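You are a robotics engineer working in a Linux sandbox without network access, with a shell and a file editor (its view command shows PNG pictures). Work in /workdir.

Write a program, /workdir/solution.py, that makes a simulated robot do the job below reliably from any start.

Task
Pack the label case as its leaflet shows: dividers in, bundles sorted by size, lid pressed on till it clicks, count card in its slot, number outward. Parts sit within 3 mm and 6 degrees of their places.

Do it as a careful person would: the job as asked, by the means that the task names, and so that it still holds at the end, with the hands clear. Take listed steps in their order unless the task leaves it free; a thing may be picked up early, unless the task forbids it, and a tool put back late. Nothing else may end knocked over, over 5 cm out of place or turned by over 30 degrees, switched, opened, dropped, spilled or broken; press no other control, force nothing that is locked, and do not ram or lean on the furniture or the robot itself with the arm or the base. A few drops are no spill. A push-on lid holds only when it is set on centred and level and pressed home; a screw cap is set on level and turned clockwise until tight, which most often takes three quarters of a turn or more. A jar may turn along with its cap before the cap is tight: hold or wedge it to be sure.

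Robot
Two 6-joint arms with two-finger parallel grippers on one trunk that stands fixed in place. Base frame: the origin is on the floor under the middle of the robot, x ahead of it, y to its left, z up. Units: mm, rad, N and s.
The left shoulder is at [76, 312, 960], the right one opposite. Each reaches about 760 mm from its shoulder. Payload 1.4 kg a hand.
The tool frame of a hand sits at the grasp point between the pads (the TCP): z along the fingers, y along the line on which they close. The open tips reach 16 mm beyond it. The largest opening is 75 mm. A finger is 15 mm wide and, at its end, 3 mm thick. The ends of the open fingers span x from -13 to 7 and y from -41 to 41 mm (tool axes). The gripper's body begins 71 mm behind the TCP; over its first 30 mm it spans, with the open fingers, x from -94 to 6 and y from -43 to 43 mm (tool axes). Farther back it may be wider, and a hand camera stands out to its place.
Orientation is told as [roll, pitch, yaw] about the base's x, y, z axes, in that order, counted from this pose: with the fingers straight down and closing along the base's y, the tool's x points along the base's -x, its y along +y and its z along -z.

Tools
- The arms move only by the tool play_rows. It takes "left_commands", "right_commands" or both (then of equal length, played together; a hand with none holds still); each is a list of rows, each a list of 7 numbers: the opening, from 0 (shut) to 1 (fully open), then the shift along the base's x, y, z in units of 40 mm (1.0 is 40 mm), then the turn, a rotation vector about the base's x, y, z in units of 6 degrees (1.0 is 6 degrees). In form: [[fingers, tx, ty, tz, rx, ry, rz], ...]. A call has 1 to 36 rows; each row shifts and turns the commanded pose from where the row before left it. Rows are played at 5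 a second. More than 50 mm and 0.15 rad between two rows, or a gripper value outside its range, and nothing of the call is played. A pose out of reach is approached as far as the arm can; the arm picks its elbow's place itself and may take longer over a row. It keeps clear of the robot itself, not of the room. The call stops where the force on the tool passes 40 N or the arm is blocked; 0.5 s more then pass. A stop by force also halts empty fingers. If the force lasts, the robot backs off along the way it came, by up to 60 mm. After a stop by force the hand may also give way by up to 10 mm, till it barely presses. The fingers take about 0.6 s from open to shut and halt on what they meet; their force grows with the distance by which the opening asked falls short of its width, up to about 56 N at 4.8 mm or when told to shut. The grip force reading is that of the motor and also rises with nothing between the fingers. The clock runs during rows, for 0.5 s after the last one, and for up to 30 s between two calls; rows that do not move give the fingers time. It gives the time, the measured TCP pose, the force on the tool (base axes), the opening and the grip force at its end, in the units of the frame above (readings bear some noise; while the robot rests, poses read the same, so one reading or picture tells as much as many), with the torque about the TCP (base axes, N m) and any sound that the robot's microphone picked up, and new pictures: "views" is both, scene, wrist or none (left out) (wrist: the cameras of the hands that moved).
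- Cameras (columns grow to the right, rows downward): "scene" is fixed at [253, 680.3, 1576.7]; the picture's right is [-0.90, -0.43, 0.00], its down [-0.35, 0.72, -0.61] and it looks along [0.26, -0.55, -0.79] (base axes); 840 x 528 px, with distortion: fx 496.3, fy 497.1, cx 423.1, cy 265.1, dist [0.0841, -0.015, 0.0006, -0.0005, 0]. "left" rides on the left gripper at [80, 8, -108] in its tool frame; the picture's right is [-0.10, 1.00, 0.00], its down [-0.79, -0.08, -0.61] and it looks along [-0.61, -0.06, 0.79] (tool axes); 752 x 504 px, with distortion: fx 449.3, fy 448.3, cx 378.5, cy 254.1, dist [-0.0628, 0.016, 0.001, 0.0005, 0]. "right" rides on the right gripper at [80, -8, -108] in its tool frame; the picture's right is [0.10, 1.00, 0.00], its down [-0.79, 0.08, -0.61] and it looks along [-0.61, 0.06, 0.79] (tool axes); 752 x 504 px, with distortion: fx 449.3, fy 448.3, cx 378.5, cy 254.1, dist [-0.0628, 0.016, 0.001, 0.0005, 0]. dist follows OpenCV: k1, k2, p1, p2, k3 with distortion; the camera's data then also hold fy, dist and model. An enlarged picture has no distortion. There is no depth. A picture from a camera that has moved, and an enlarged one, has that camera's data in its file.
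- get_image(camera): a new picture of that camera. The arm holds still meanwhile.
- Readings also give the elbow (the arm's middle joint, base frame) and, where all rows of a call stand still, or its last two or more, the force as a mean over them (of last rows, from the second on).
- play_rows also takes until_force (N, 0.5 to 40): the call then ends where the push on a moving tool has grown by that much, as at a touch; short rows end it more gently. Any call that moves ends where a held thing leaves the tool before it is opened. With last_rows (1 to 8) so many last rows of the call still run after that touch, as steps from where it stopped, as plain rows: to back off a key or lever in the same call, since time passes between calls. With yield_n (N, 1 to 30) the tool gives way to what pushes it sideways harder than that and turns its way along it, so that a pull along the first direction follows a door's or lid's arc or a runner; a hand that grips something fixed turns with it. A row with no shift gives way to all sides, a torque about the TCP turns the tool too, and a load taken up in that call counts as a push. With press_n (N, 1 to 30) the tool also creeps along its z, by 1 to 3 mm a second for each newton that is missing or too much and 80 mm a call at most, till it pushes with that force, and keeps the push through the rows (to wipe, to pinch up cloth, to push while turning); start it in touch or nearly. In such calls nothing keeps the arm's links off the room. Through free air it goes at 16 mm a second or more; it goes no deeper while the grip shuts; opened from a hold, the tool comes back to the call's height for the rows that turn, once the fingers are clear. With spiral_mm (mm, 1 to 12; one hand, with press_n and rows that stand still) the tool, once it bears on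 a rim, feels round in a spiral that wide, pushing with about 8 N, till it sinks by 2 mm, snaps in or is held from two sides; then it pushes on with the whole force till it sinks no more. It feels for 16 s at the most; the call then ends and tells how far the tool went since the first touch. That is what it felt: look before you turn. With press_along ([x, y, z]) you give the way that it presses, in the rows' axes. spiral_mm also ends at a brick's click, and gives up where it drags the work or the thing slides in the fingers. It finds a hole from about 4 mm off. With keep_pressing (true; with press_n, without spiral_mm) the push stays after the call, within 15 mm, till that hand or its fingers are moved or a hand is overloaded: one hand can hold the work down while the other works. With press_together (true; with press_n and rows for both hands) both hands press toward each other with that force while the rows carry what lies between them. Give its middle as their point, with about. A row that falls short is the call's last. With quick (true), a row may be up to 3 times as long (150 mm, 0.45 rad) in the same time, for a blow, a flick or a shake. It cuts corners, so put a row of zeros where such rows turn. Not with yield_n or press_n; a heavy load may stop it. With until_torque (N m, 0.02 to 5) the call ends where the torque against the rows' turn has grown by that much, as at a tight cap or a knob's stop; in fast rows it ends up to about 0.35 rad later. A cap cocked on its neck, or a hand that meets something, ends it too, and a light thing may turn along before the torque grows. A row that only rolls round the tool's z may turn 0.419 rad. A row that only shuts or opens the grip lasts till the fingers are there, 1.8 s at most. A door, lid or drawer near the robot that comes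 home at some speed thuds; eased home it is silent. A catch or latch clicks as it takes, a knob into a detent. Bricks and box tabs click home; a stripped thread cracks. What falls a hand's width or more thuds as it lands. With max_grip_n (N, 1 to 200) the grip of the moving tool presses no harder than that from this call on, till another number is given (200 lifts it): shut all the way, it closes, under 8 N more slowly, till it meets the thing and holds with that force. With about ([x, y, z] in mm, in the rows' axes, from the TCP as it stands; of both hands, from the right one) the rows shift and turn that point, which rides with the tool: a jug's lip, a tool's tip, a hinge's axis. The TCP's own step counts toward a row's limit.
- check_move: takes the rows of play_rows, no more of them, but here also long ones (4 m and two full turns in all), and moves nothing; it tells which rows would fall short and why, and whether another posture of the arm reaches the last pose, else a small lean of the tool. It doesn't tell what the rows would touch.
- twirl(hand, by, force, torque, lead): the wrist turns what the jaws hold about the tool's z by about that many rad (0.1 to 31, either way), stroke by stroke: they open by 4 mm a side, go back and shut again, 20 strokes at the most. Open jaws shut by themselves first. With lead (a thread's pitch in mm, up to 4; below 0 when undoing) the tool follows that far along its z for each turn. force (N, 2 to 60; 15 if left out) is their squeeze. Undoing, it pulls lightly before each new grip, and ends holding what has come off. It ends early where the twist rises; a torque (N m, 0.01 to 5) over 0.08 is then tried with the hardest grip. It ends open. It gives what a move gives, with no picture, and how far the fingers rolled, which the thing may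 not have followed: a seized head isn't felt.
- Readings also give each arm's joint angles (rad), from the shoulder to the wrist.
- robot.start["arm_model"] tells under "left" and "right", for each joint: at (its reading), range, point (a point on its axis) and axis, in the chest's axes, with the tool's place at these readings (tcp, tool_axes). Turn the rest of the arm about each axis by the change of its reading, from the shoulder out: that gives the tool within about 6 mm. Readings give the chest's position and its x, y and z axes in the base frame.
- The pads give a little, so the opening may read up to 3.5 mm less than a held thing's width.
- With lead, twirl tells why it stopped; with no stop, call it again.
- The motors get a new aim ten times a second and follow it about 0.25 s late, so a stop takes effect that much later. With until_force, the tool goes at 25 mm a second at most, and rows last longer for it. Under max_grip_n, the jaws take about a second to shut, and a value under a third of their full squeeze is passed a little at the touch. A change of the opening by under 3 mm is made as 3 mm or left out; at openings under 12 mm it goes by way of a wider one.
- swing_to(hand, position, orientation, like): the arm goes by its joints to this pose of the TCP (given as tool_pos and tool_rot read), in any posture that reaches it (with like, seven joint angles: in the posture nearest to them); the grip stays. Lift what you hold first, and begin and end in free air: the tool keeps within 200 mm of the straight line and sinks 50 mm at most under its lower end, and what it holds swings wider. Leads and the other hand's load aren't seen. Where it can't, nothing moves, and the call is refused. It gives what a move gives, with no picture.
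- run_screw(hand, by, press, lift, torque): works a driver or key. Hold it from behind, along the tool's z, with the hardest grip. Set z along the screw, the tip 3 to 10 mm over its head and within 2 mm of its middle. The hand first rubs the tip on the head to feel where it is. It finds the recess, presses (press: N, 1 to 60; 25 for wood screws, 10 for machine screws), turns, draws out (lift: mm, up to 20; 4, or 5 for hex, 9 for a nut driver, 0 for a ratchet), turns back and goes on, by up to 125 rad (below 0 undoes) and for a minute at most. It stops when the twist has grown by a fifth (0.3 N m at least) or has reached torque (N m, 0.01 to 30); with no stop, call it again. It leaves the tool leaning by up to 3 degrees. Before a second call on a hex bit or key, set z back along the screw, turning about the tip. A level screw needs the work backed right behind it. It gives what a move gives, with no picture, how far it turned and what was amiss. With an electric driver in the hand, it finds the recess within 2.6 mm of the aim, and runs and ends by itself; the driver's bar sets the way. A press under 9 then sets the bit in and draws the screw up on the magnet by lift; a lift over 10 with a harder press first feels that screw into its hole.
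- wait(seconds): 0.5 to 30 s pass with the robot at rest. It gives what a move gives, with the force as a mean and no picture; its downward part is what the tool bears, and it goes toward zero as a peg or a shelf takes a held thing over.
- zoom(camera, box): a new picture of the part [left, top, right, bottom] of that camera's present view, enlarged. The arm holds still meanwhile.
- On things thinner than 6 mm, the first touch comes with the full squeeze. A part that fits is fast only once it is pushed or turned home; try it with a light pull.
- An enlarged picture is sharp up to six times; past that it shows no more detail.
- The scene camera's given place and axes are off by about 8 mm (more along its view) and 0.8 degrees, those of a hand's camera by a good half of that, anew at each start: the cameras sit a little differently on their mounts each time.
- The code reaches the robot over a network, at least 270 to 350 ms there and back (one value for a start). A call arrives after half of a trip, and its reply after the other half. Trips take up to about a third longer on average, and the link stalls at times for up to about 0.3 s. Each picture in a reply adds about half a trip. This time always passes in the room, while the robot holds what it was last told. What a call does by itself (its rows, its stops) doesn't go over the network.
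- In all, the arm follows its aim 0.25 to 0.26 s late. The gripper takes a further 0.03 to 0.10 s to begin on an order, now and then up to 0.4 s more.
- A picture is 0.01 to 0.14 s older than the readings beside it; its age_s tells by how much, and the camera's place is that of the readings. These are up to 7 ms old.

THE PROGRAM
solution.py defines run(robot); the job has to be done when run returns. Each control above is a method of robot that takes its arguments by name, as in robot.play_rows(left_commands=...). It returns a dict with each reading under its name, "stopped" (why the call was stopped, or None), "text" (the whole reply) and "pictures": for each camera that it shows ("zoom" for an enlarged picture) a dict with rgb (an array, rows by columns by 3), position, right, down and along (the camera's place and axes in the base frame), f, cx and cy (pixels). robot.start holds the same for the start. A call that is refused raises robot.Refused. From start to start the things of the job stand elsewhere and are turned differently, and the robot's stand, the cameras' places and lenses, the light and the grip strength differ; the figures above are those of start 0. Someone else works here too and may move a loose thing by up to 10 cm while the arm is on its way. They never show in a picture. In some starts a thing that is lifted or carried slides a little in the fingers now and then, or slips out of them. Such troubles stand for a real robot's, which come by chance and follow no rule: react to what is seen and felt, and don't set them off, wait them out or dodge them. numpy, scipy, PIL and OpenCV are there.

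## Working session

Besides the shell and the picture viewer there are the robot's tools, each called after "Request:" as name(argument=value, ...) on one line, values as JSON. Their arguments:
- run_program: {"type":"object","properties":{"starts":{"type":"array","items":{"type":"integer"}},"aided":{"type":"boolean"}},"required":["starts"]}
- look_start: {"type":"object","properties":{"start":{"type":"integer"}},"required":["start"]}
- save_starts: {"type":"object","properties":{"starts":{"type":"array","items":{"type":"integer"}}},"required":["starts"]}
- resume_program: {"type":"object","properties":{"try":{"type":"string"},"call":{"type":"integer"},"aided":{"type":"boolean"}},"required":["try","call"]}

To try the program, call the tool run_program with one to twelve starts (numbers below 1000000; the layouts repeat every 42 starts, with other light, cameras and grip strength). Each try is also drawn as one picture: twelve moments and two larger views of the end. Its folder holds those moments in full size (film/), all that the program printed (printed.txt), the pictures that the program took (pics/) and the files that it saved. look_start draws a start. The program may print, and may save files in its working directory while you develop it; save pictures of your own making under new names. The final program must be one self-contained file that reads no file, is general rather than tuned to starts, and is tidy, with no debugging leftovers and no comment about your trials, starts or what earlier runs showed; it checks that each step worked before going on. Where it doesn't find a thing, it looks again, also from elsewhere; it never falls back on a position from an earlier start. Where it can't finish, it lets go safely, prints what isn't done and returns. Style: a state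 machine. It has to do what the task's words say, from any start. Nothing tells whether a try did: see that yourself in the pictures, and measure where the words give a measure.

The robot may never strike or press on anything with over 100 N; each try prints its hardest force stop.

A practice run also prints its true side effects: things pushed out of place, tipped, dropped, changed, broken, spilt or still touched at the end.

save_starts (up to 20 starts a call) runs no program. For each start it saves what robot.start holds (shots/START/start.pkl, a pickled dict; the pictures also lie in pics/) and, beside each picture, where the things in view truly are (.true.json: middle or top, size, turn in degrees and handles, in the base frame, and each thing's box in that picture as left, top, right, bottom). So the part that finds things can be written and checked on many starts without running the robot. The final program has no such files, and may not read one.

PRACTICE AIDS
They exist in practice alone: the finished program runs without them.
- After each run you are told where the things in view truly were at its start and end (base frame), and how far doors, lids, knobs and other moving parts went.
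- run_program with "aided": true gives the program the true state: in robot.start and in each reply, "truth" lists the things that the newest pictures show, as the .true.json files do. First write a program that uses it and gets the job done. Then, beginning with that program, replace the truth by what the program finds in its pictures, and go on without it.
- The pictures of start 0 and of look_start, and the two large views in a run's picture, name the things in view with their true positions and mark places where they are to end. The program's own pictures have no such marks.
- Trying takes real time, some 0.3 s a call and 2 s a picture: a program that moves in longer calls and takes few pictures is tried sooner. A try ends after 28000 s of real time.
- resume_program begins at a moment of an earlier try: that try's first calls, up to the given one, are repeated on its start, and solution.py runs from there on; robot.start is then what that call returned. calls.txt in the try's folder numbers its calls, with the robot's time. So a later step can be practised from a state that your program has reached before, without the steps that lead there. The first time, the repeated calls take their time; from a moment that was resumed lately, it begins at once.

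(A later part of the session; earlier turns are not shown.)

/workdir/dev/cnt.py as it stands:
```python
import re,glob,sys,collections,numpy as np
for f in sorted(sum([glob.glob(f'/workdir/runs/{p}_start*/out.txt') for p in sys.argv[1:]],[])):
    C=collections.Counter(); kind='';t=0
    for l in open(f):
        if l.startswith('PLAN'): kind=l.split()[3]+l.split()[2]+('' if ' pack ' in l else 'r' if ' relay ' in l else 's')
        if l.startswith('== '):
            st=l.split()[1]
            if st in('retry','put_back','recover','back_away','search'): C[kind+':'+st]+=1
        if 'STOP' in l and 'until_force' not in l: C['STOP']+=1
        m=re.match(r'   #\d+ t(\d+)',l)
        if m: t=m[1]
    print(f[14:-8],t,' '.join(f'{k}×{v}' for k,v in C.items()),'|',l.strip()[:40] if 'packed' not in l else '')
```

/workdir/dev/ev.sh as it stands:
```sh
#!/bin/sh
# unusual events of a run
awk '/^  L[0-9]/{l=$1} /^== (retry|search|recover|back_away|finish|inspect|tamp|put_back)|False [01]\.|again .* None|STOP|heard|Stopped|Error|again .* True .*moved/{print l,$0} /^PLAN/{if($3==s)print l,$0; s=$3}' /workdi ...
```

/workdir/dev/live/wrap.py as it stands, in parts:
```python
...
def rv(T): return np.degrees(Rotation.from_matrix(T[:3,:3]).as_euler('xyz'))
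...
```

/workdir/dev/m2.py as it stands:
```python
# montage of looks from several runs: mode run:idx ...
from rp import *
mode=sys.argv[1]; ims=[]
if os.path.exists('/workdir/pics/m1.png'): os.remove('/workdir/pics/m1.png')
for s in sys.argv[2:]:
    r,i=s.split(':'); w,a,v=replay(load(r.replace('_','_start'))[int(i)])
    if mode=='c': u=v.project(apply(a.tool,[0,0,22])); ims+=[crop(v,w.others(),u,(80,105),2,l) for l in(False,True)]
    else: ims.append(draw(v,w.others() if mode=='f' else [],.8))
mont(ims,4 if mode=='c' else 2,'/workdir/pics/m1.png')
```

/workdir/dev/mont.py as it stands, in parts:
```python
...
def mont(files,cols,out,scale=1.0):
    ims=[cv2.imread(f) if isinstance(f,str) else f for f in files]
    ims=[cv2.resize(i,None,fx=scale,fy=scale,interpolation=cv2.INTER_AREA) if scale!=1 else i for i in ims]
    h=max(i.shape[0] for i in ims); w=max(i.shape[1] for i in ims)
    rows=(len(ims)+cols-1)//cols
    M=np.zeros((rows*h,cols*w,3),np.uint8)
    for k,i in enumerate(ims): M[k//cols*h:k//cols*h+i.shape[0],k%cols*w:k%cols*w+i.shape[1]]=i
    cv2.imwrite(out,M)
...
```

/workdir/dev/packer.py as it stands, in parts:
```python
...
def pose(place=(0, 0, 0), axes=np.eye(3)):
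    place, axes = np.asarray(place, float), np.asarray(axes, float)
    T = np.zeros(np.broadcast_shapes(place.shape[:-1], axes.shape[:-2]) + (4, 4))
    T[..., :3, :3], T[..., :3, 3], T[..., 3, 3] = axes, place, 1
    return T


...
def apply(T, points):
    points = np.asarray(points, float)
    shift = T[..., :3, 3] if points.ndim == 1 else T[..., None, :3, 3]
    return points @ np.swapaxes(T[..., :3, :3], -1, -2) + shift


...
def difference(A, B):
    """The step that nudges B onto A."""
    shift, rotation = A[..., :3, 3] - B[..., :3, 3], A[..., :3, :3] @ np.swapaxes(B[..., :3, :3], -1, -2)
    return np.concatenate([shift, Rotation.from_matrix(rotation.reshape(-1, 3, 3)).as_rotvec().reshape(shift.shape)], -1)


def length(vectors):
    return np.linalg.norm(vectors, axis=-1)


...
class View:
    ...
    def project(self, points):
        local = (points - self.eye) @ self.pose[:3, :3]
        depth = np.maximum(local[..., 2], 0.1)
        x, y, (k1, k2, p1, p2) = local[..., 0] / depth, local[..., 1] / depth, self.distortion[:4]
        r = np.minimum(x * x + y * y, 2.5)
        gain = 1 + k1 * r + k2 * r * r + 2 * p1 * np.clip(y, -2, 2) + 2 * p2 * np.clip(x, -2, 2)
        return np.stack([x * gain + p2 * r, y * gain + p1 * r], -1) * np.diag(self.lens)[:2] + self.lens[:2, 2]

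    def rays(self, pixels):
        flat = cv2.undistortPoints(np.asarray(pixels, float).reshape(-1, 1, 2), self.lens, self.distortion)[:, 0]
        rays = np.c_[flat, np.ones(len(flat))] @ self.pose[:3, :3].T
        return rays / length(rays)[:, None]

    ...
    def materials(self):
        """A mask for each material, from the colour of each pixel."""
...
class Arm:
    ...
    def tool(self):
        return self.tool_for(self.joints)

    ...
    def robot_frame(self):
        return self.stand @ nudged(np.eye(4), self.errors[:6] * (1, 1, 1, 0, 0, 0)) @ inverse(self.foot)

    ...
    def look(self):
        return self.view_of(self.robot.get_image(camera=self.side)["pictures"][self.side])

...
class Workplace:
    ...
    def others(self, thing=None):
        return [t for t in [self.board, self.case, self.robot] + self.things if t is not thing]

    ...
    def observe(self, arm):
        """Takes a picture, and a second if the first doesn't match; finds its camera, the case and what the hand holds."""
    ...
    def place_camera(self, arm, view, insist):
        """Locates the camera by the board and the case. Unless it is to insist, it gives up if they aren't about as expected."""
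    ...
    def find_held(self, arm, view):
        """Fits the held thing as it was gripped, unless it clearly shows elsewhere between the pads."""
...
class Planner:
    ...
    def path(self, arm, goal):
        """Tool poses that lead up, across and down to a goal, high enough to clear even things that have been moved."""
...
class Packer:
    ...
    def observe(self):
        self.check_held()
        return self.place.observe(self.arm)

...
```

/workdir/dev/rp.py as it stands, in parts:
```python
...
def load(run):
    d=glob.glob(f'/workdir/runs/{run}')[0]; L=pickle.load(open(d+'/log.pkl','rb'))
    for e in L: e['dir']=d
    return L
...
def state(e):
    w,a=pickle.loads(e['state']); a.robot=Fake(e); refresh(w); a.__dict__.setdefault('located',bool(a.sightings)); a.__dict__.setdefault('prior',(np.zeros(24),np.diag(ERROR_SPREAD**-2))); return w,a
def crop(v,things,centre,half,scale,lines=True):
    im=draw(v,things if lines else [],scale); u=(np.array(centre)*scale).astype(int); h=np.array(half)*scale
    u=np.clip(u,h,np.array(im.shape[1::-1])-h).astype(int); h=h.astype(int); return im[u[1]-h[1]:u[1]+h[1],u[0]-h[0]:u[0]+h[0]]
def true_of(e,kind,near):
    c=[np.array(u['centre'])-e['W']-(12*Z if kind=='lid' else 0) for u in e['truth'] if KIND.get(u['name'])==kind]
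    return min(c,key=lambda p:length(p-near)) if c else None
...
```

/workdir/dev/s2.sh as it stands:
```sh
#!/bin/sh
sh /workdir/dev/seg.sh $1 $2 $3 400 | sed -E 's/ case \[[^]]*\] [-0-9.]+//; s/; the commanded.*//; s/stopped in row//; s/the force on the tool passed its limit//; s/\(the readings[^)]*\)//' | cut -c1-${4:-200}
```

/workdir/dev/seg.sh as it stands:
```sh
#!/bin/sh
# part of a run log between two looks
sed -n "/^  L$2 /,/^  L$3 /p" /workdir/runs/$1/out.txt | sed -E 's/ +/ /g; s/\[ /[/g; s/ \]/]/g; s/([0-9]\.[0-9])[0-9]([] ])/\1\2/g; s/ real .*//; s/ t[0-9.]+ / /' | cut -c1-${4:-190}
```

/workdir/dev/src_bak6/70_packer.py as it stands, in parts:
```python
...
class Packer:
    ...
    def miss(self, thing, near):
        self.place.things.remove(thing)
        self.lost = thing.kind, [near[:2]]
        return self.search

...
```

```bash
cd /workdir/dev && cp packer.py good_032.py && python cnt.py 032 && for s in 360 365 354; do echo "--- $s"; sh ev.sh 032_start$s 135; done
```

```text
032_start324 846 :search×6 | 
032_start338 842 :search×6 | 
032_start341 1014 :search×6 xl3:retry×5 xl3:put_back×4 | 
032_start348 974 :search×6 divider1r:back_away×2 divider1r:search×4 | 
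032_start350 680 :search×6 lid11:search×1 lid11:retry×2 | 
032_start354 881 :search×6 | 
032_start360 980 :search×6 xxxl9:search×1 lid11:back_away×1 lid11:search×1 | 
032_start363 681 :search×6 | 
032_start365 948 :search×6 xxxl10r:search×4 xxxl10:back_away×2 STOP×1 lid11:retry×1 | 
032_start366 935 :search×6 divider1:retry×4 | 
032_start369 810 :search×6 xl3:search×1 | 
032_start371 863 :search×6 | 
--- 360
L8 again cloth False 0.00/66 at [-301 261 3] [79 2 90] moved [0 0 0] [0 0 0] 
L8 == search #20 
L8 PLAN step 0 divider at [-33 245 13] left w 2 gap 7 pack cost 0 grip [0 -18 180] skew 0
L34 PLAN step 3 xl at [-134 176 12] left w 27 gap 7 pack cost 0 grip [0 0 0] skew 0
L72 PLAN step 6 xxl at [-177 201 12] left w 27 gap 7 pack cost 2 grip [0 -15 0] skew 0
L100 again xxxl False 0.02/142 at [-255 127 12 ] [-0 0 114] ERR [28 8 8 ]
L100 == search #314 
L103 again xxxl False 0.00/77 at [-282 118 3 ] [90 -0 97] ERR [0 -0 -0]
L104 PLAN step 9 xxxl at [-265 24 9] right w 27 gap 7 relay cost 4 grip [0 27 180] skew 0
L109 PLAN step 9 xxxl at [-183 -245 12] right w 27 gap 7 pack cost 1 grip [0 -3 180] skew 0
L123 PLAN step 10 xxxl at [-132 -258 12] left w 44 gap 7 relay cost 10 grip [180 50 90] skew 0
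L128 PLAN step 10 xxxl at [-176 193 14] left w 44 gap 7 relay cost 6 grip [0 -50 90] skew 0
L133 PLAN step 10 xxxl at [-183 -244 12] right w 27 gap 7 pack cost 1 grip [0 0 180] skew 0
L140 == inspect #448 
L142 #454 t866 r n4 g70 d [-0 0 -22] w 69 0  {'until_force': 15} STOP  4 (right hand): the force on the tool changed by as much as was 
L142 == back_away #454 
L143 == search #457 
L143 PLAN step 11 lid at [-116 -56 10] right w 56 gap 7 pack cost 0 grip [0 -15 0] skew 0
L152 #488 t914 r n15 g0 d [0 0 0] w 55 53  {'press_n': 26, 'press_along': [0, 0, -1]} EXTRA {'heard': 'snap'}
L158 == inspect #515 
L159 == finish #518 
--- 365
L7 == search #18 
L7 PLAN step 0 divider at [-33 245 13] left w 2 gap 7 pack cost 0 grip [0 -15 0] skew 0
L32 PLAN step 3 xl at [-195 174 12] left w 27 gap 7 pack cost 1 grip [0 0 180] skew 0
L65 PLAN step 6 xxl at [-210 109 12] left w 27 gap 7 pack cost 2 grip [0 -12 0] skew 0
L105 again xxxl False 0.14/103 at [-265 173 8] [-3 21 170] ERR [1 1 -0]
L105 == search #323 
L106 PLAN step 10 xxxl at [-266 172 10] right w 27 gap 7 pack cost 3 grip [0 -48 0] skew 0
L107 == back_away #335 
L107 #337 t617 r n34 g75 d [17 -18 94] w 74 0  STOP  12 (right hand): the arm was blocked (arm near the robot's body); the commanded po
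L107 == back_away #337 
L108 PLAN step 10 xxxl at [-266 172 9] right w 27 gap 7 relay cost 4 grip [0 21 180] skew 0
L109 again xxxl False 0.27/84 at [-266 172 8] [-2 20 171] ERR [0 0 -0]
L109 == search #342 
L110 PLAN step 10 xxxl at [-265 172 8] right w 27 gap 7 relay cost 4 grip [0 24 180] skew 0
L111 again xxxl False 0.07/107 at [-265 172 8 ] [-3 21 170] ERR [1 0 -0]
L111 == search #349 
L112 PLAN step 10 xxxl at [-266 172 10] right w 27 gap 7 relay cost 4 grip [0 18 180] skew 0
L113 again xxxl False 0.14/83 at [-266 171 9] [-0 21 170] ERR [0 -0 0]
L113 == search #356 
L115 PLAN step 10 xxxl at [-266 172 8] right w 27 gap 7 relay cost 4 grip [0 21 180] skew 0
L120 PLAN step 10 xxxl at [-83 -231 12] right w 27 gap 7 pack cost 1 grip [0 0 0] skew 0
L131 == inspect #410 
L142 == retry #441 
L148 #461 t890 l n15 g0 d [0 0 0] w 55 58  {'press_n': 26, 'press_along': [0, 0, -1]} EXTRA {'heard': 'snap', 'stops so far': 1}
L156 == inspect #491 
L157 == finish #493 
--- 354
L8 again xl None 0.00/15 at [-278 125 3 ] [90 0 84] ERR [0 1 -0]
L9 == search #22 
L9 PLAN step 0 divider at [-33 245 13] left w 2 gap 7 pack cost 0 grip [0 -9 0] skew 0
L34 PLAN step 3 xl at [-207 109 12] left w 27 gap 7 pack cost 1 grip [0 0 0] skew 0
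L35 PLAN step 3 xl at [-207 112 12] right w 44 gap 7 relay cost 11 grip [180 40 -90] skew 0
L41 again xl False 0.42/95 at [17 -210 13 ] [90 0 20] ERR [2 -7 -0]
L42 PLAN step 3 xl at [15 -202 14] right w 44 gap 7 relay cost 6 grip [0 -60 -90] skew 0
L47 PLAN step 3 xl at [-208 95 12] left w 27 gap 7 pack cost 1 grip [0 0 180] skew 0
L111 PLAN step 9 xxxl at [-200 -185 12] right w 27 gap 7 pack cost 1 grip [0 -3 180] skew 0
L125 PLAN step 10 xxxl at [-200 -187 12] right w 27 gap 7 pack cost 0 grip [0 0 180] skew 0
L132 == inspect #419 
L141 #447 t820 l n15 g0 d [0 0 0] w 55 51  {'press_n': 26, 'press_along': [0, 0, -1]} EXTRA {'heard': 'snap'}
L151 == inspect #482 
L152 == finish #484 
```

```bash
cd /workdir/dev && python m2.py f 032_365:105 032_365:109 032_365:111 032_365:107; sh s2.sh 032_start365 105 116 170 | grep -E '^ L|again|new' | cut -c1-120; for s in 341 348; do echo "--- $s"; sh ev.sh 032_start$s 135 | head -22; done
```

```text
 L105 #323 tool [-277.6 173.4 55.6] lag 0.4 b0.18/167 c0.93/14 b0.18/167 c0.93/14 b0.69/154 c0.77/13
 again xxxl False 0.14/103 at [-265.5 173.3 8.3] [-3. 21. 170.] moved [0. 0. 0.] [0. 0. 0.] ERR [1. 1.3 -0.7]
 L106 #326 tool [-286.7 178.2 171.9] lag 0.4 b0.73/413 c0.83/160
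 new xxxl [-266.2 171.6 10.0] [0. 21. 170.] True ERR [0.3 -0.3 1.1]
 L107 #330 tool [-269.7 172.1 68.8] lag -0.4 b0.00/55 c0.00/0 b0.00/55 c0.00/0 b0.63/59 c0.00/0
 again xxxl True 0.85/142 at [-267.3 172.3 8.7] [-3. 21. 170.] moved [-1.0 0.6 -1.2] [3.2 -0.9 1.3] ERR [-0.7 0.3 -0.2]
 L108 #340 tool [-272.7 118.0 165.5] lag -0.6 b0.82/510 c0.70/44
 L109 #342 tool [-269.3 171.1 61.9] lag 1.0 b0.18/172 c0.96/26
 again xxxl False 0.27/84 at [-266.1 172.0 8.9] [-2. 20. 171.] moved [0. 0. 0.] [0. 0. 0.] ERR [0.5 0.1 -0.1]
 L110 #345 tool [-287.2 182.4 173.1] lag 1.1 b0.91/307 c0.78/176
 new xxxl [-265.2 172.0 8.3] [-3. 21. 170.] True ERR [1.4 0. -0.7]
 L111 #349 tool [-283.6 173.3 54.2] lag 1.4 b0.16/168 c1.00/17 b0.16/168 c1.00/17 b0.67/147 c1.00/18
 again xxxl False 0.07/107 at [-265.2 172.0 8.3] [-3. 21. 170.] moved [0. 0. 0.] [0. 0. 0.] ERR [1.4 0. -0.7]
 L112 #352 tool [-289.0 177.4 171.6] lag 0.0 b0.73/413 c0.84/152
 new xxxl [-266.1 171.6 9.7] [-0. 21. 170.] True ERR [0.5 -0.3 0.8]
 L113 #356 tool [-271.2 170.0 68.9] lag 1.1 b0.69/181 c0.16/116 b0.69/181 c0.19/117 b0.73/195 c0.83/161
 again xxxl False 0.14/83 at [-266.1 171.6 9.7] [-0. 21. 170.] moved [0. 0. 0.] [0. 0. 0.] ERR [0.5 -0.3 0.8]
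 L114 #359 tool [-300.8 156. 168.6] lag 0.2 b0.62/410 c0.87/121
 L115 #361 tool [-274.7 235.4 169.1] lag -0.1 b0.77/321 c0.84/158
 new xxxl [-265.7 171.9 8.2] [-1. 20. 170.] True ERR [0.8 -0.1 -0.7]
 L116 #365 tool [-253.9 169.1 60.6] lag 0.2 b0.21/173 c0.43/51 b0.21/173 c0.49/49 b0.98/190 c0.43/56
--- 341
L7 == search #18 
L7 PLAN step 0 lid at [-127 0 12] left w 56 gap 7 slide cost -31 grip [0 -21 0] skew 0
L9 PLAN step 0 case at [-1 -0 0] left w 3 gap 7 slide cost 3 grip [0 -39 0] skew 0
L11 PLAN step 0 divider at [-33 245 13] left w 2 gap 7 pack cost 10 grip [0 -33 0] skew 20
L17 again divider None 1.00/10 at [22 245 13 ] [0 0 90] ERR [1 -1 0]
L23 PLAN step 1 divider at [-33 245 13] left w 2 gap 7 pack cost 9 grip [0 -27 0] skew 20
L45 == retry #166 
L45 == put_back #167 
L46 == retry #169 
L46 #170 t319 l n33 g0 d [-2 1 -81] w 26 29  {'until_force': 12} STOP  23 (left hand): the force on the tool changed by as much as was 
L47 PLAN step 3 xl at [-198 -306 12] left w 27 gap 7 pack cost 3 grip [0 -48 180] skew 0
L49 == retry #182 
L49 == put_back #183 
L53 PLAN step 3 xl at [-197 -306 12] left w 27 gap 7 pack cost 3 grip [0 -48 180] skew 0
L67 == retry #228 
L67 == put_back #229 
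L71 PLAN step 3 xl at [-197 -304 12] left w 27 gap 7 pack cost 3 grip [0 -48 180] skew 0
L75 == retry #252 
L75 == put_back #253 
L79 PLAN step 3 xl at [-199 -302 12] left w 27 gap 7 pack cost 3 grip [0 -48 180] skew 0
L113 PLAN step 6 xxl at [-77 -180 12] left w 27 gap 7 pack cost 4 grip [0 -48 0] skew 0
L166 == inspect #518 
--- 348
L7 == search #18 
L7 PLAN step 0 lid at [-119 47 12] left w 56 gap 7 slide cost -31 grip [0 -24 0] skew 0
L9 PLAN step 0 case at [-0 1 0] left w 3 gap 7 slide cost 3 grip [0 -42 0] skew 0
L11 PLAN step 0 divider at [-33 245 13] left w 2 gap 7 pack cost 13 grip [0 -33 0] skew 20
L21 == back_away #81 
L22 again card False 0.00/40 at [-87 245 20 ] [0 0 90] ERR [1 0 0]
L22 again divider False 0.03/36 at [22 245 13 ] [0 0 90] ERR [1 0 0]
L22 == search #85 
L23 == search #87 
L23 PLAN step 1 divider at [22 245 13] left w 46 gap 7 relay cost 23 grip [0 -54 -90] skew 0
L24 PLAN step 1 divider at [21 245 13] left w 46 gap 7 relay cost 25 grip [0 -54 -90] skew 0
L25 again divider None 1.00/12 at [20 245 12] [12 -0 90] ERR [-0 0 -0]
L25 == back_away #100 
L26 again card False 0.10/41 at [-87 245 20 ] [0 0 90] ERR [1 0 0]
L26 again divider False 0.12/51 at [20 245 12] [12 -0 90] ERR [-0 0 -0]
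L26 == search #104 
L27 == search #106 
L27 PLAN step 1 divider at [22 245 13] left w 46 gap 7 relay cost 25 grip [0 -54 -90] skew 0
L28 PLAN step 1 divider at [21 245 13] left w 46 gap 7 relay cost 27 grip [0 -54 -90] skew 0
L29 again divider None 1.00/14 at [20 245 12 ] [11 -0 91] ERR [-0 0 -0]
L34 PLAN step 1 divider at [-33 245 13] left w 2 gap 7 pack cost 11 grip [0 -30 0] skew 20
L73 PLAN step 5 xxl at [-207 -224 12] left w 27 gap 7 pack cost 2 grip [0 -39 0] skew 0
```

View /workdir/pics/m1.png

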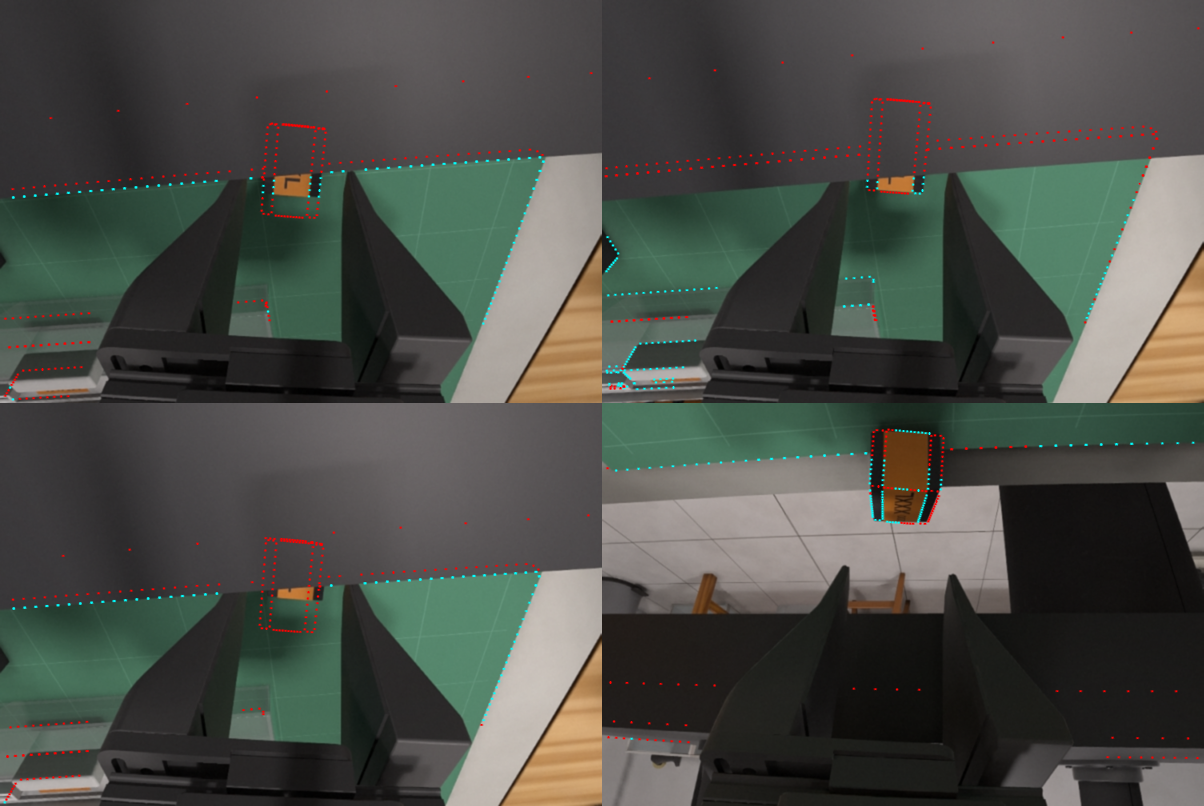

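```bash
cd /workdir/dev && cat > v14.py <<'E'
from rp import *
# slab edge: where the dark slab ends along image columns, taken to base frame by truth
for s in sys.argv[1:]:
    r,i=s.split(':'); L=load(r.replace('_','_start')); e=L[int(i)]; w,a=state(e); v=a.look(); W=e['W']
    B=pose(W)@v.pose; pts=[]
    for c in (40,120,200,520,600):
        col=v.materials['mat'][:,c]; k=np.flatnonzero(np.convolve(col,np.ones(15),'valid')==15)
        if len(k) and k[0]>0:
            ray=v.rays((c,k[0]))[0]; pts.append([(B[:3,3]+ray*(z-B[2,3])/ray[2])[:2].round() for z in(853,830)])
    print(s,'eye',B[:3,3].round(),'robot_frame in base',(pose(W)@a.robot_frame)[:3,3].round(1),rv(a.robot_frame).round(2),np.array(pts).reshape(-1,4).tolist())
E
python v14.py 032_365:105 032_365:109 032_365:111 032_365:113 032_365:116
python - <<'E'
from rp import *
for d in sorted(glob.glob('/workdir/runs/032_start*')):
    L=load(os.path.basename(d)); o={}
    for e in L[:100]:
        w,a=state(e); o[a.side]=np.r_[(pose(e['W'])@a.robot_frame@a.foot)[:3,3]-a.foot[:3,3],rv(a.robot_frame)[2]].round(1)
    print(d[-3:],o['left'],o['right'],a.foot[:3,3].round(1))
E
```

```text
032_365:105 eye [129. 171. 916.] robot_frame in base [-6.6  3.1 -1. ] [0.   0.   0.92] [[166.0, 117.0, 180.0, 97.0], [166.0, 131.0, 180.0, 116.0], [166.0, 144.0, 180.0, 134.0], [167.0, 197.0, 180.0, 206.0], [167.0, 210.0, 180.0, 224.0]]
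032_365:109 eye [125. 175. 915.] robot_frame in base [-6.6  2.8 -0.6] [0.   0.   0.92] [[165.0, 117.0, 180.0, 96.0], [165.0, 131.0, 179.0, 115.0], [165.0, 145.0, 179.0, 134.0], [164.0, 198.0, 179.0, 207.0], [165.0, 212.0, 179.0, 225.0]]
032_365:111 eye [126. 168. 916.] robot_frame in base [-6.6  2.9 -0.7] [0.   0.   0.92] [[167.0, 112.0, 182.0, 92.0], [167.0, 126.0, 182.0, 111.0], [167.0, 140.0, 182.0, 130.0], [168.0, 194.0, 182.0, 204.0], [167.0, 208.0, 182.0, 223.0]]
032_365:113 eye [118. 182. 910.] robot_frame in base [-6.6  2.9 -0.7] [0.   0.   0.92] [[151.0, 126.0, 164.0, 104.0], [151.0, 140.0, 164.0, 123.0], [151.0, 152.0, 164.0, 141.0], [151.0, 200.0, 164.0, 207.0], [151.0, 211.0, 164.0, 223.0]]
032_365:116 eye [125. 177. 913.] robot_frame in base [-6.6  2.7 -1. ] [0.   0.   0.92] [[154.0, 125.0, 164.0, 105.0], [153.0, 138.0, 164.0, 123.0], [153.0, 150.0, 164.0, 140.0], [153.0, 197.0, 164.0, 205.0], [153.0, 209.0, 164.0, 221.0]]
324 [ 6.8 -1.1 -5.3 -0.3] [ 9.7  2.4 -7.4 -0.3] [  60.1 -299.9  959.9]
338 [-14.4  -0.1  -1.7  -0.5] [ 5.8 -2.9 -2.3 -0.5] [  60.1 -299.9  960. ]
341 [-10.6   0.6   1.2  -0.6] [-6.9 -1.8 -2.5 -0.6] [ 60.1 300.1 960.1]
348 [-19.1  -5.8  -1.5  -0.6] [ 8.8  3.1  2.5 -0.6] [ 60.1 299.8 959.8]
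350 [14.7 -0.7 -2.5 -0.8] [10.6 -2.  -2.6 -0.8] [  60.  -300.2  959.9]
354 [ 5.9 -1.7  1.8  0.4] [15.9 -0.7 -3.5  0.4] [  60.  -300.   960.1]
360 [-9.3 -1.8 -1.5 -0.2] [-8.9  4.5 -2.2 -0.2] [  59.8 -299.9  959.9]
363 [ 7.1  1.5 -3.2  0.2] [-7.5 -1.5 -0.1  0.2] [ 60.  300.1 960. ]
365 [ 5.1 -0.7 -1.2  0.9] [-1.8  4.1 -1.1  0.9] [  60.  -299.8  960.1]
366 [ 6.1 -0.7 -3.8  0.5] [10.4  2.5 -7.2  0.5] [  60.2 -299.8  960. ]
369 [ 7.6 -6.3 -6.7 -0.3] [-7.  -0.9 -3.5 -0.3] [  59.9 -299.8  960.1]
371 [-0.6 -1.3  0.4 -0.3] [11.9 -2.7 -5.6 -0.3] [  60.  -299.8  960. ]
```

```bash
cd /workdir/dev && sh s2.sh 032_start341 43 50 190 | cut -c1-185; sh s2.sh 032_start341 54 86 190 | grep -E '^ L|==' | grep -v 'carry\|choose' | cut -c1-150
```

```text
 L43 #158 tool [-64.3 118.9 94.7] lag -0.4 b0.59/348 c0.96/418
 again xl True 0.89/110 at [-60.5 121.6 15.9] [0. -0. 1.] moved [-1.0 -1.2 -0.0] [0. -0.1 0.1] ERR [6. -2.3 -0.]
== choose #158
PLAN step 3 xl at [-197. -306. 12.] left w 27.8 gap 7.0 pack cost 3.6 grip [0. -48. 180.] skew 0 target [0. 125. 16.] [0. 0. 180.]
== approach #158
 #159 l n18 g42 d [-130.8 -414.9 -37.0] w 41.9 0.1 F [1.4, -1.3, 0.7] 
 L44 #160 tool [-205.8 -301.5 64.9] lag 2.4 b0.99/72 c0.00/0
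 again xl True 0.87/141 at [-197.2 -306.1 11.9] [0. 0. 148.] moved [0. 0.0 -0.0] [-0.1 -0.2 0.2] ERR [0.3 -1.1 -0.1]
== grasp #160
 #161 l n2 g42 d [0.8 0.2 -8.9] w 41.9 0.1 F [-1.1, 0.5, 1.1] 
 #162 l n4 g42 d [-0.2 0.0 -22.5] w 41.9 0.0 F [0.2, 0.0, 1.4] {'until_force': 15} 
 #163 l n2 g0 d [0. 0. 0.] w 26.9 29.8 F [-1.7, 2.1, -0.5] {'max_grip_n': 35} 
 #164 l n3 g0 d [-0.5 -0.8 17.0] w 26.9 29.7 F [-0.5, 0.6, -1.4] 
== carry #164
 #165 l n20 g0 d [127.5 447.3 16.4] w 26.9 30.2 F [-3.8, 0.2, 0.5] 
 L45 #166 tool [-68.5 149.6 67.2] lag -0.0 b0.81/224 c0.93/365 h0.45/106 h0.72/103 h0.58/128 h0.91/112 off [-0.0 -1.4 27.8] [-0.1 15.9 0.5] slide [2.2 0.0 2.7] 15.6 ERR [6.4 -2.2 -6.1]
== insert #166
== retry #166
 #167 l n3 g0 d [-0.8 -0.9 14.9] w 26.9 29.8 F [3.0, -0.7, -1.7] 
== carry #167
== put_back #167
== carry #167
 #168 l n19 g0 d [-126.8 -444.2 -7.1] w 26.9 29.6 F [2.8, -5.3, -0.2] 
 L46 #169 tool [-207.2 -299.7 71.2] lag -0.4 b1.00/83 c0.00/0 h0.63/89 h0.63/89 h0.64/66 h0.29/145 h0.41/129 h0.70/92 h0.32/129 h0.23/80 h0.36/135 h0.31/142 h0.56/113 h0.36/132 h0.26/14
== set_down #169
== retry #169
 #170 l n33 g0 d [-2.6 1.1 -81.9] w 26.9 29.5 F [2.2, -3.4, 2.1] {'until_force': 12} STOP  23 (left hand): the force on the tool changed by as much as was asked
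== release #170
 #171 l n2 g33 d [0. 0. 0.] w 33.0 0.1 F [1.4, -1.3, -0.8] 
 #172 l n3 g33 d [-1.3 1.1 12.1] w 33.0 0.1 F [2.3, -3.5, -0.8] 
 #173 l n2 g33 d [-0.5 0.4 32.7] w 33.0 0.1 F [-0.9, 0.3, -0.4] 
== verify #173
 L47 #174 tool [-207.4 -298.3 71.4] lag -1.0 b1.00/70 c0.00/0
 again xl True 0.91/140 at [-197.6 -306.3 11.9] [0. 0. 148.] moved [1.7 -1.6 -0.0] [-0.1 -0.1 0.] ERR [0.9 -0.3 -0.1]
== choose #174
PLAN step 3 xl at [-198. -306. 12.] left w 27.8 gap 7.0 pack cost 3.6 grip [0. -48. 180.] skew 0 target [0. 125. 16.] [0. 0. 180.]
== approach #174
 #175 l n4 g42 d [2.3 -2.5 -10.8] w 41.9 0.1 F [2.4, -1.9, 0.2] 
 L48 #176 tool [-204.3 -301.5 63.4] lag 1.0 b0.99/73 c0.00/0
 again xl True 0.85/143 at [-197.7 -306.4 11.8] [0. 0. 148.] moved [-0.1 -0.1 -0.0] [0. 0.1 -0.] ERR [0.8 -0.5 -0.1]
== grasp #176
 #177 l n2 g42 d [-1. -0.5 -8.9] w 41.9 0.1 F [0.6, 0.7, 1.9] 
 #178 l n4 g42 d [0.0 -0.0 -22.2] w 41.9 0.0 F [1.2, -0.8, 1.1] {'until_force': 15} 
 #179 l n2 g0 d [0. 0. 0.] w 26.9 34.1 F [-0.1, -0.7, 2.5] {'max_grip_n': 35} 
 #180 l n3 g0 d [0.3 0.6 17.2] w 26.9 33.7 F [0.7, -0.7, -0.7] 
== carry #180
 #181 l n20 g0 d [128.5 444.7 20.6] w 26.9 33.8 F [-4.0, 0.3, 0.7] 
 L49 #182 tool [-68.4 150.0 71.1] lag 2.9 b0.77/279 c0.94/346 h0.72/110 h0.76/109 h0.45/128 h0.58/132 h0.59/56 h0.51/119 h0.31/126 h0.61/123 h0.33/149 h0.94/70 off [1.0 -1.4 29.7] [0.0 
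== insert #182
== retry #182
 #183 l n3 g0 d [-0.3 -0.6 17.8] w 26.9 33.2 F [0.0, -0.7, -1.9] 
== carry #183
== put_back #183
== carry #183
 #184 l n19 g0 d [-128.8 -443.7 -9.2] w 26.9 33.0 F [-0.1, -1.8, 0.5] 
 L50 #185 tool [-208.0 -302.2 76.9] lag 2.2 b1.00/78 c0.00/0 h0.64/70 h0.64/70 h0.49/104 h0.39/131 h0.41/132 h0.53/111 h0.33/131 h0.23/80 h0.36/136 h0.24/150 h0.54/116 h0.38/127 h0.25/1
 L54 #197 tool [-203.7 -302.2 66.0] lag 2.9 b1.00/70 c0.00/0
== grasp #197
 L55 #204 tool [-65.3 149.4 69.1] lag 0.7 b0.78/274 c0.93/349 h0.73/109 h0.74/109 off [2.3 -1.7 33.6] [-0.2 0.1 0.6] slide [0.0 0.0 -0.5] 0.1 ERR [5.7
== insert #204
 L56 #206 tool [-68.4 149.7 64.2] lag -0.6 b0.85/213 c0.93/405 h0.74/111 h0.74/112 off [-1.1 -1.4 28.5] [-0.0 -0.0 0.1] slide [0.3 0.0 -0.5] -0.0 ERR 
 L57 #208 tool [-69.8 152.7 62.6] lag -1.9 b0.81/220 c0.91/403 h0.73/108 h0.75/108 off [-2.2 1.5 27.1] [0.0 0.4 0.1] slide [-0.0 0.0 -0.4] 0.1 ERR [6.
 L58 #210 tool [-69.8 152.7 62.7] lag -1.9 b0.80/219 c0.91/402 h0.73/108 h0.75/108 off [-2.2 1.6 27.2] [0.0 0.4 0.1] slide [-0.0 0.0 -0.4] 0.1 ERR [6.
 L59 #212 tool [-69.1 153.0 65.0] lag -0.0 b0.84/214 c0.93/395 h0.73/108 h0.76/108 off [-1.5 1.8 29.5] [-0.0 0.0 0.1] slide [0.0 0.0 -0.5] 0.1 ERR [6.
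 L60 #214 tool [-69.6 153.6 66.0] lag 0.3 b0.85/215 c0.95/390 h0.75/108 h0.76/108 off [-2.0 2.4 30.5] [-0.1 0.0 0.1] slide [0.0 0.0 -0.5] 0.1 ERR [6.5
 L61 #216 tool [-68.8 154.1 58.3] lag 1.2 b0.73/228 c0.88/400 h0.73/105 h0.74/105 off [-1.0 2.9 22.8] [-0.1 -0.1 0.2] slide [0.0 0.0 -0.5] 0.1 ERR [6.
 L62 #218 tool [-69.4 154.1 53.4] lag 0.7 b0.78/216 c0.86/443 h0.77/103 h0.76/103 off [-1.5 2.9 17.9] [-0.2 -0.0 0.1] slide [0.0 0.0 -0.5] 0.1 ERR [5.
 L63 #220 tool [-69.6 150.4 52.9] lag 0.9 b0.76/209 c0.91/464 h0.78/104 h0.78/104 off [-1.8 -0.7 17.5] [-0.0 -0.1 0.0] slide [0.0 0.0 -0.5] 0.1 ERR [6
 L64 #222 tool [-68.2 150.2 54.3] lag 1.2 b0.77/210 c0.90/446 h0.74/104 h0.78/104 off [-0.4 -1.0 18.8] [-0.0 -0.2 -0.0] slide [0.0 0.0 -0.5] 0.1 ERR [
 L65 #224 tool [-68.8 150.2 53.5] lag 0.8 b0.76/210 c0.90/449 h0.73/104 h0.74/104 off [-1.1 -0.9 18.1] [-0.0 -0.1 -0.0] slide [0.0 0.0 -0.5] 0.1 ERR [
 L66 #226 tool [-68.7 150.3 53.5] lag 1.0 b0.76/210 c0.91/449 h0.69/104 h0.71/104 h0.46/111 h0.87/93 off [-0.4 -0.9 11.9] [0.1 16.2 -0.0] slide [4.1 0
 L67 #228 tool [-77.3 152.7 60.1] lag 6.9 b0.38/256 c0.78/373 h0.96/81 h0.96/81 off [-1.3 1.1 21.5] [-0.4 0.9 -0.3] slide [4.2 0.0 4.0] 16.4 ERR [7.9 
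== retry #228
== put_back #229
 L68 #231 tool [-205.3 -301.9 75.1] lag 1.9 b1.00/79 c0.00/0 h0.67/93 h0.66/92 h0.61/70 h0.41/134 h0.40/134 h0.51/110 h0.32/132 h0.25/80 h0.34/140 h0.
== set_down #231
 L69 #233 tool [-206.1 -300.5 49.4] lag 0.2 b0.89/99 c0.00/0 h0.88/92 h0.88/92 off [-1.4 1.0 6.1] [-0.1 -0.0 -0.0] slide [4.1 0.0 4.1] 16.4 ERR [1.5 -
 L70 #236 tool [-204.7 -300.0 43.2] lag -0.2 b0.79/101 c0.00/0 h0.85/71 h0.87/93 off [-0.0 1.4 -0.1] [0.0 -0.1 -0.0] slide [4.2 0.0 4.1] 16.4 ERR [0.9
== release #236
== verify #239
 L71 #240 tool [-202.6 -299.3 90.9] lag -0.6 b1.00/60 c0.00/0
== approach #240
 L72 #242 tool [-202.8 -298.3 64.2] lag 1.4 b0.99/73 c0.00/0
== grasp #242
 L73 #248 tool [-69.0 151.6 67.7] lag 0.0 b0.83/224 c0.93/359 h0.75/111 h0.75/110 off [-1.2 0.5 31.7] [0.0 0.4 0.6] slide [0.2 0.0 -0.0] 0.2 ERR [5.1 
== insert #248
 L74 #250 tool [-69.0 150.7 65.8] lag 0.3 b0.85/212 c0.95/402 h0.75/110 h0.75/110 off [-1.2 -0.4 29.8] [-0.1 0.1 0.1] slide [0.2 0.0 -0.0] 0.2 ERR [5.
 L75 #252 tool [-69.1 153.3 65.3] lag -0.3 b0.82/215 c0.93/393 h0.69/111 h0.73/110 h0.53/118 h0.53/129 h0.56/55 h0.53/118 h0.40/131 h0.49/130 h0.44/14
== retry #252
== put_back #253
 L76 #255 tool [-203.0 -299.8 76.0] lag -0.2 b1.00/81 c0.00/0 h0.55/120 h0.61/94 h0.63/70 h0.42/134 h0.41/134 h0.50/111 h0.28/133 h0.24/80 h0.34/141 h
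== set_down #255
 L77 #257 tool [-203.8 -297.8 52.5] lag 1.9 b0.89/99 c0.00/0 h0.86/94 h0.87/93 off [1.4 1.8 8.0] [-0.0 -0.2 0.1] slide [4.3 0.0 4.9] 16.7 ERR [0.9 -1.
 L78 #261 tool [-204.3 -298.3 44.6] lag 1.7 b0.81/99 c0.00/0 h0.88/94 h0.91/117 off [0.9 1.3 0.1] [0.0 -0.2 0.1] slide [4.2 0.0 4.9] 16.7 ERR [1.5 -1.
== release #261
== verify #264
 L79 #265 tool [-206.0 -298.0 90.9] lag -1.5 b1.00/61 c0.00/0
== approach #265
 L80 #267 tool [-205.5 -297.1 64.7] lag 1.9 b0.96/75 c0.00/0
== grasp #267
 L81 #273 tool [-69.6 149.8 70.7] lag 1.9 b0.77/273 c0.94/349 h0.54/111 h0.77/110 off [0.7 -1.3 34.9] [0.1 0.5 -0.1] slide [-1.6 -0.0 1.7] 0.3 ERR [6.
== insert #273
 L82 #275 tool [-72.2 150.6 65.3] lag 0.4 b0.86/213 c0.94/426 h0.73/107 h0.74/107 off [-2. -0.7 29.5] [-0.0 0.2 -0.2] slide [-1.6 -0.0 1.7] 0.3 ERR [6
 L83 #277 tool [-72.1 152.9 65.1] lag 0.2 b0.85/216 c0.94/423 h0.73/105 h0.75/106 off [-1.8 1.5 29.4] [-0.1 0.2 -0.1] slide [-1.7 -0.0 1.7] 0.3 ERR [6
 L84 #279 tool [-71.5 153.0 64.8] lag -0.7 b0.84/214 c0.93/424 h0.75/106 h0.75/106 off [-1.2 1.6 29.1] [-0.1 0.0 -0.1] slide [-1.6 -0.0 1.7] 0.3 ERR [
 L85 #281 tool [-71.3 153.2 57.2] lag 0.7 b0.78/213 c0.89/434 h0.74/103 h0.74/103 off [-0.6 1.9 21.5] [-0.1 -0. -0.1] slide [-1.6 -0.0 1.7] 0.3 ERR [6
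 L86 #283 tool [-71.8 153.8 51.8] lag -0.3 b0.79/214 c0.86/466 h0.75/100 h0.75/103 off [-1.1 2.6 16.2] [-0.1 0.1 0.1] slide [-1.7 -0.0 1.7] 0.3 ERR [7
```

```bash
cd /workdir/dev && cat > v15.py <<'E'
from rp import *
ims=[]
for s in sys.argv[1:]:
    r,i=s.split(':'); L=load(r.replace('_','_start')); e=L[int(i)]
    w,a=state(e); old=w.in_hand; v=w.observe(a); new=w.held.pose; u=v.project(apply(a.tool@old,[0,0,0]))
    ims+=[crop(v,[],u,(55,50),3,False)]
    for p in(a.tool@old,new):
        w.held.pose=p; im=cv2.resize(v.image,None,fx=3,fy=3,interpolation=cv2.INTER_CUBIC)
        ims+=[crop(v,[w.held],u,(55,50),3,True)]
mont(ims,3,'/workdir/pics/m1.png')
E
python v15.py 032_341:66 032_341:49
```

```text
(no output)
```

View /workdir/pics/m1.png

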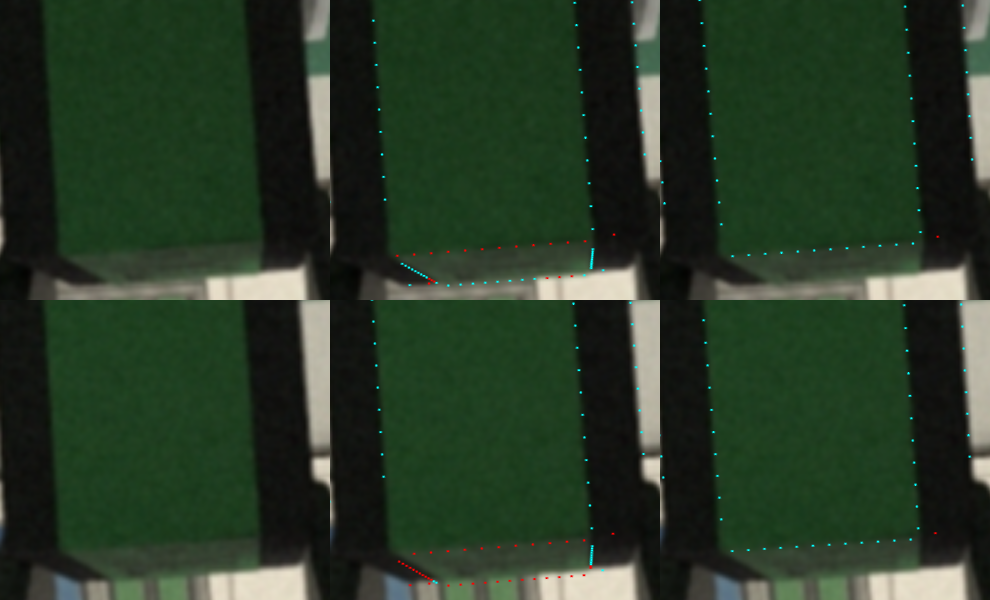

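```bash
cd /workdir/dev && cat > v16.py <<'E'
"""held-bundle replay over whole runs; usage: v16.py tag runs..."""
from rp import *
tag=sys.argv[1]; res=[]
for d in sorted(sum([glob.glob(f'/workdir/runs/{p}_start*') for p in sys.argv[2:]],[])):
    r=os.path.basename(d); L=load(r); cf=f'/tmp/cache_{r}.pkl'; cache=pickle.load(open(cf,'rb')) if os.path.exists(cf) else {}; g=None
    for i,e in enumerate(L):
        w,a=state(e)
        if not(w.held and w.held.kind in SIZES): g=None; continue
        v=a.look()
        if i not in cache:
            w.held.pose=a.tool@w.in_hand; w.place_camera(a,v,False); cache[i]=(a.errors,a.slack,[t.pose for t in w.others()])
        a.errors,a.slack,P=cache[i]; v.pose=a.tool@a.mount
        for t,p in zip(w.others(),P): t.pose=p
        if g is None: g0=g=w.as_gripped
        w.as_gripped=g; w.find_held(a,v); g=w.as_gripped; t=true_of(e,w.held.kind,w.held.middle)
        if t is not None and length(w.held.middle-t)<25:
            res.append((r,i,w.held.middle-t,(a.tool@g0)[:3,3]-t,difference(w.in_hand,g0),w.held_seen))
    pickle.dump(cache,open(cf,'wb'))
pickle.dump(res,open(f'/tmp/held_{tag}_{sys.argv[2]}.pkl','wb'))
E
cat > v17.py <<'E'
import pickle,glob,sys,numpy as np,collections
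n=np.linalg.norm
for tag in sys.argv[1:]:
    R=sum([pickle.load(open(f,'rb')) for f in sorted(glob.glob(f'/tmp/held_{tag}_*.pkl'))],[]); worse=collections.defaultdict(list); better=collections.defaultdict(list); miss=collections.defaultdict(list)
    for r,i,e,e0,s,seen in R:
        k=r.replace('_start','_')
        if n(s[:3])>2: (worse if n(e)>n(e0) else better)[k].append(i)
        elif abs(e[2])>3: miss[k].append(i)
    print(tag,len(R),'unseen',sum(not x[5] for x in R))
    for nm,D in(('worse',worse),('better',better),('missed',miss)): print(' ',nm,sum(map(len,D.values())),' '.join(f'{k}:{v[0]}x{len(v)}' for k,v in D.items()))
E
(python v16.py old 024 025 & python v16.py old 028 030 032; wait) 2>&1 | tail -3; python v17.py old
```

```text
Still running in the background as job /tmp/bash_jobs.1000/e9f05f31947f (pid 13558).
```

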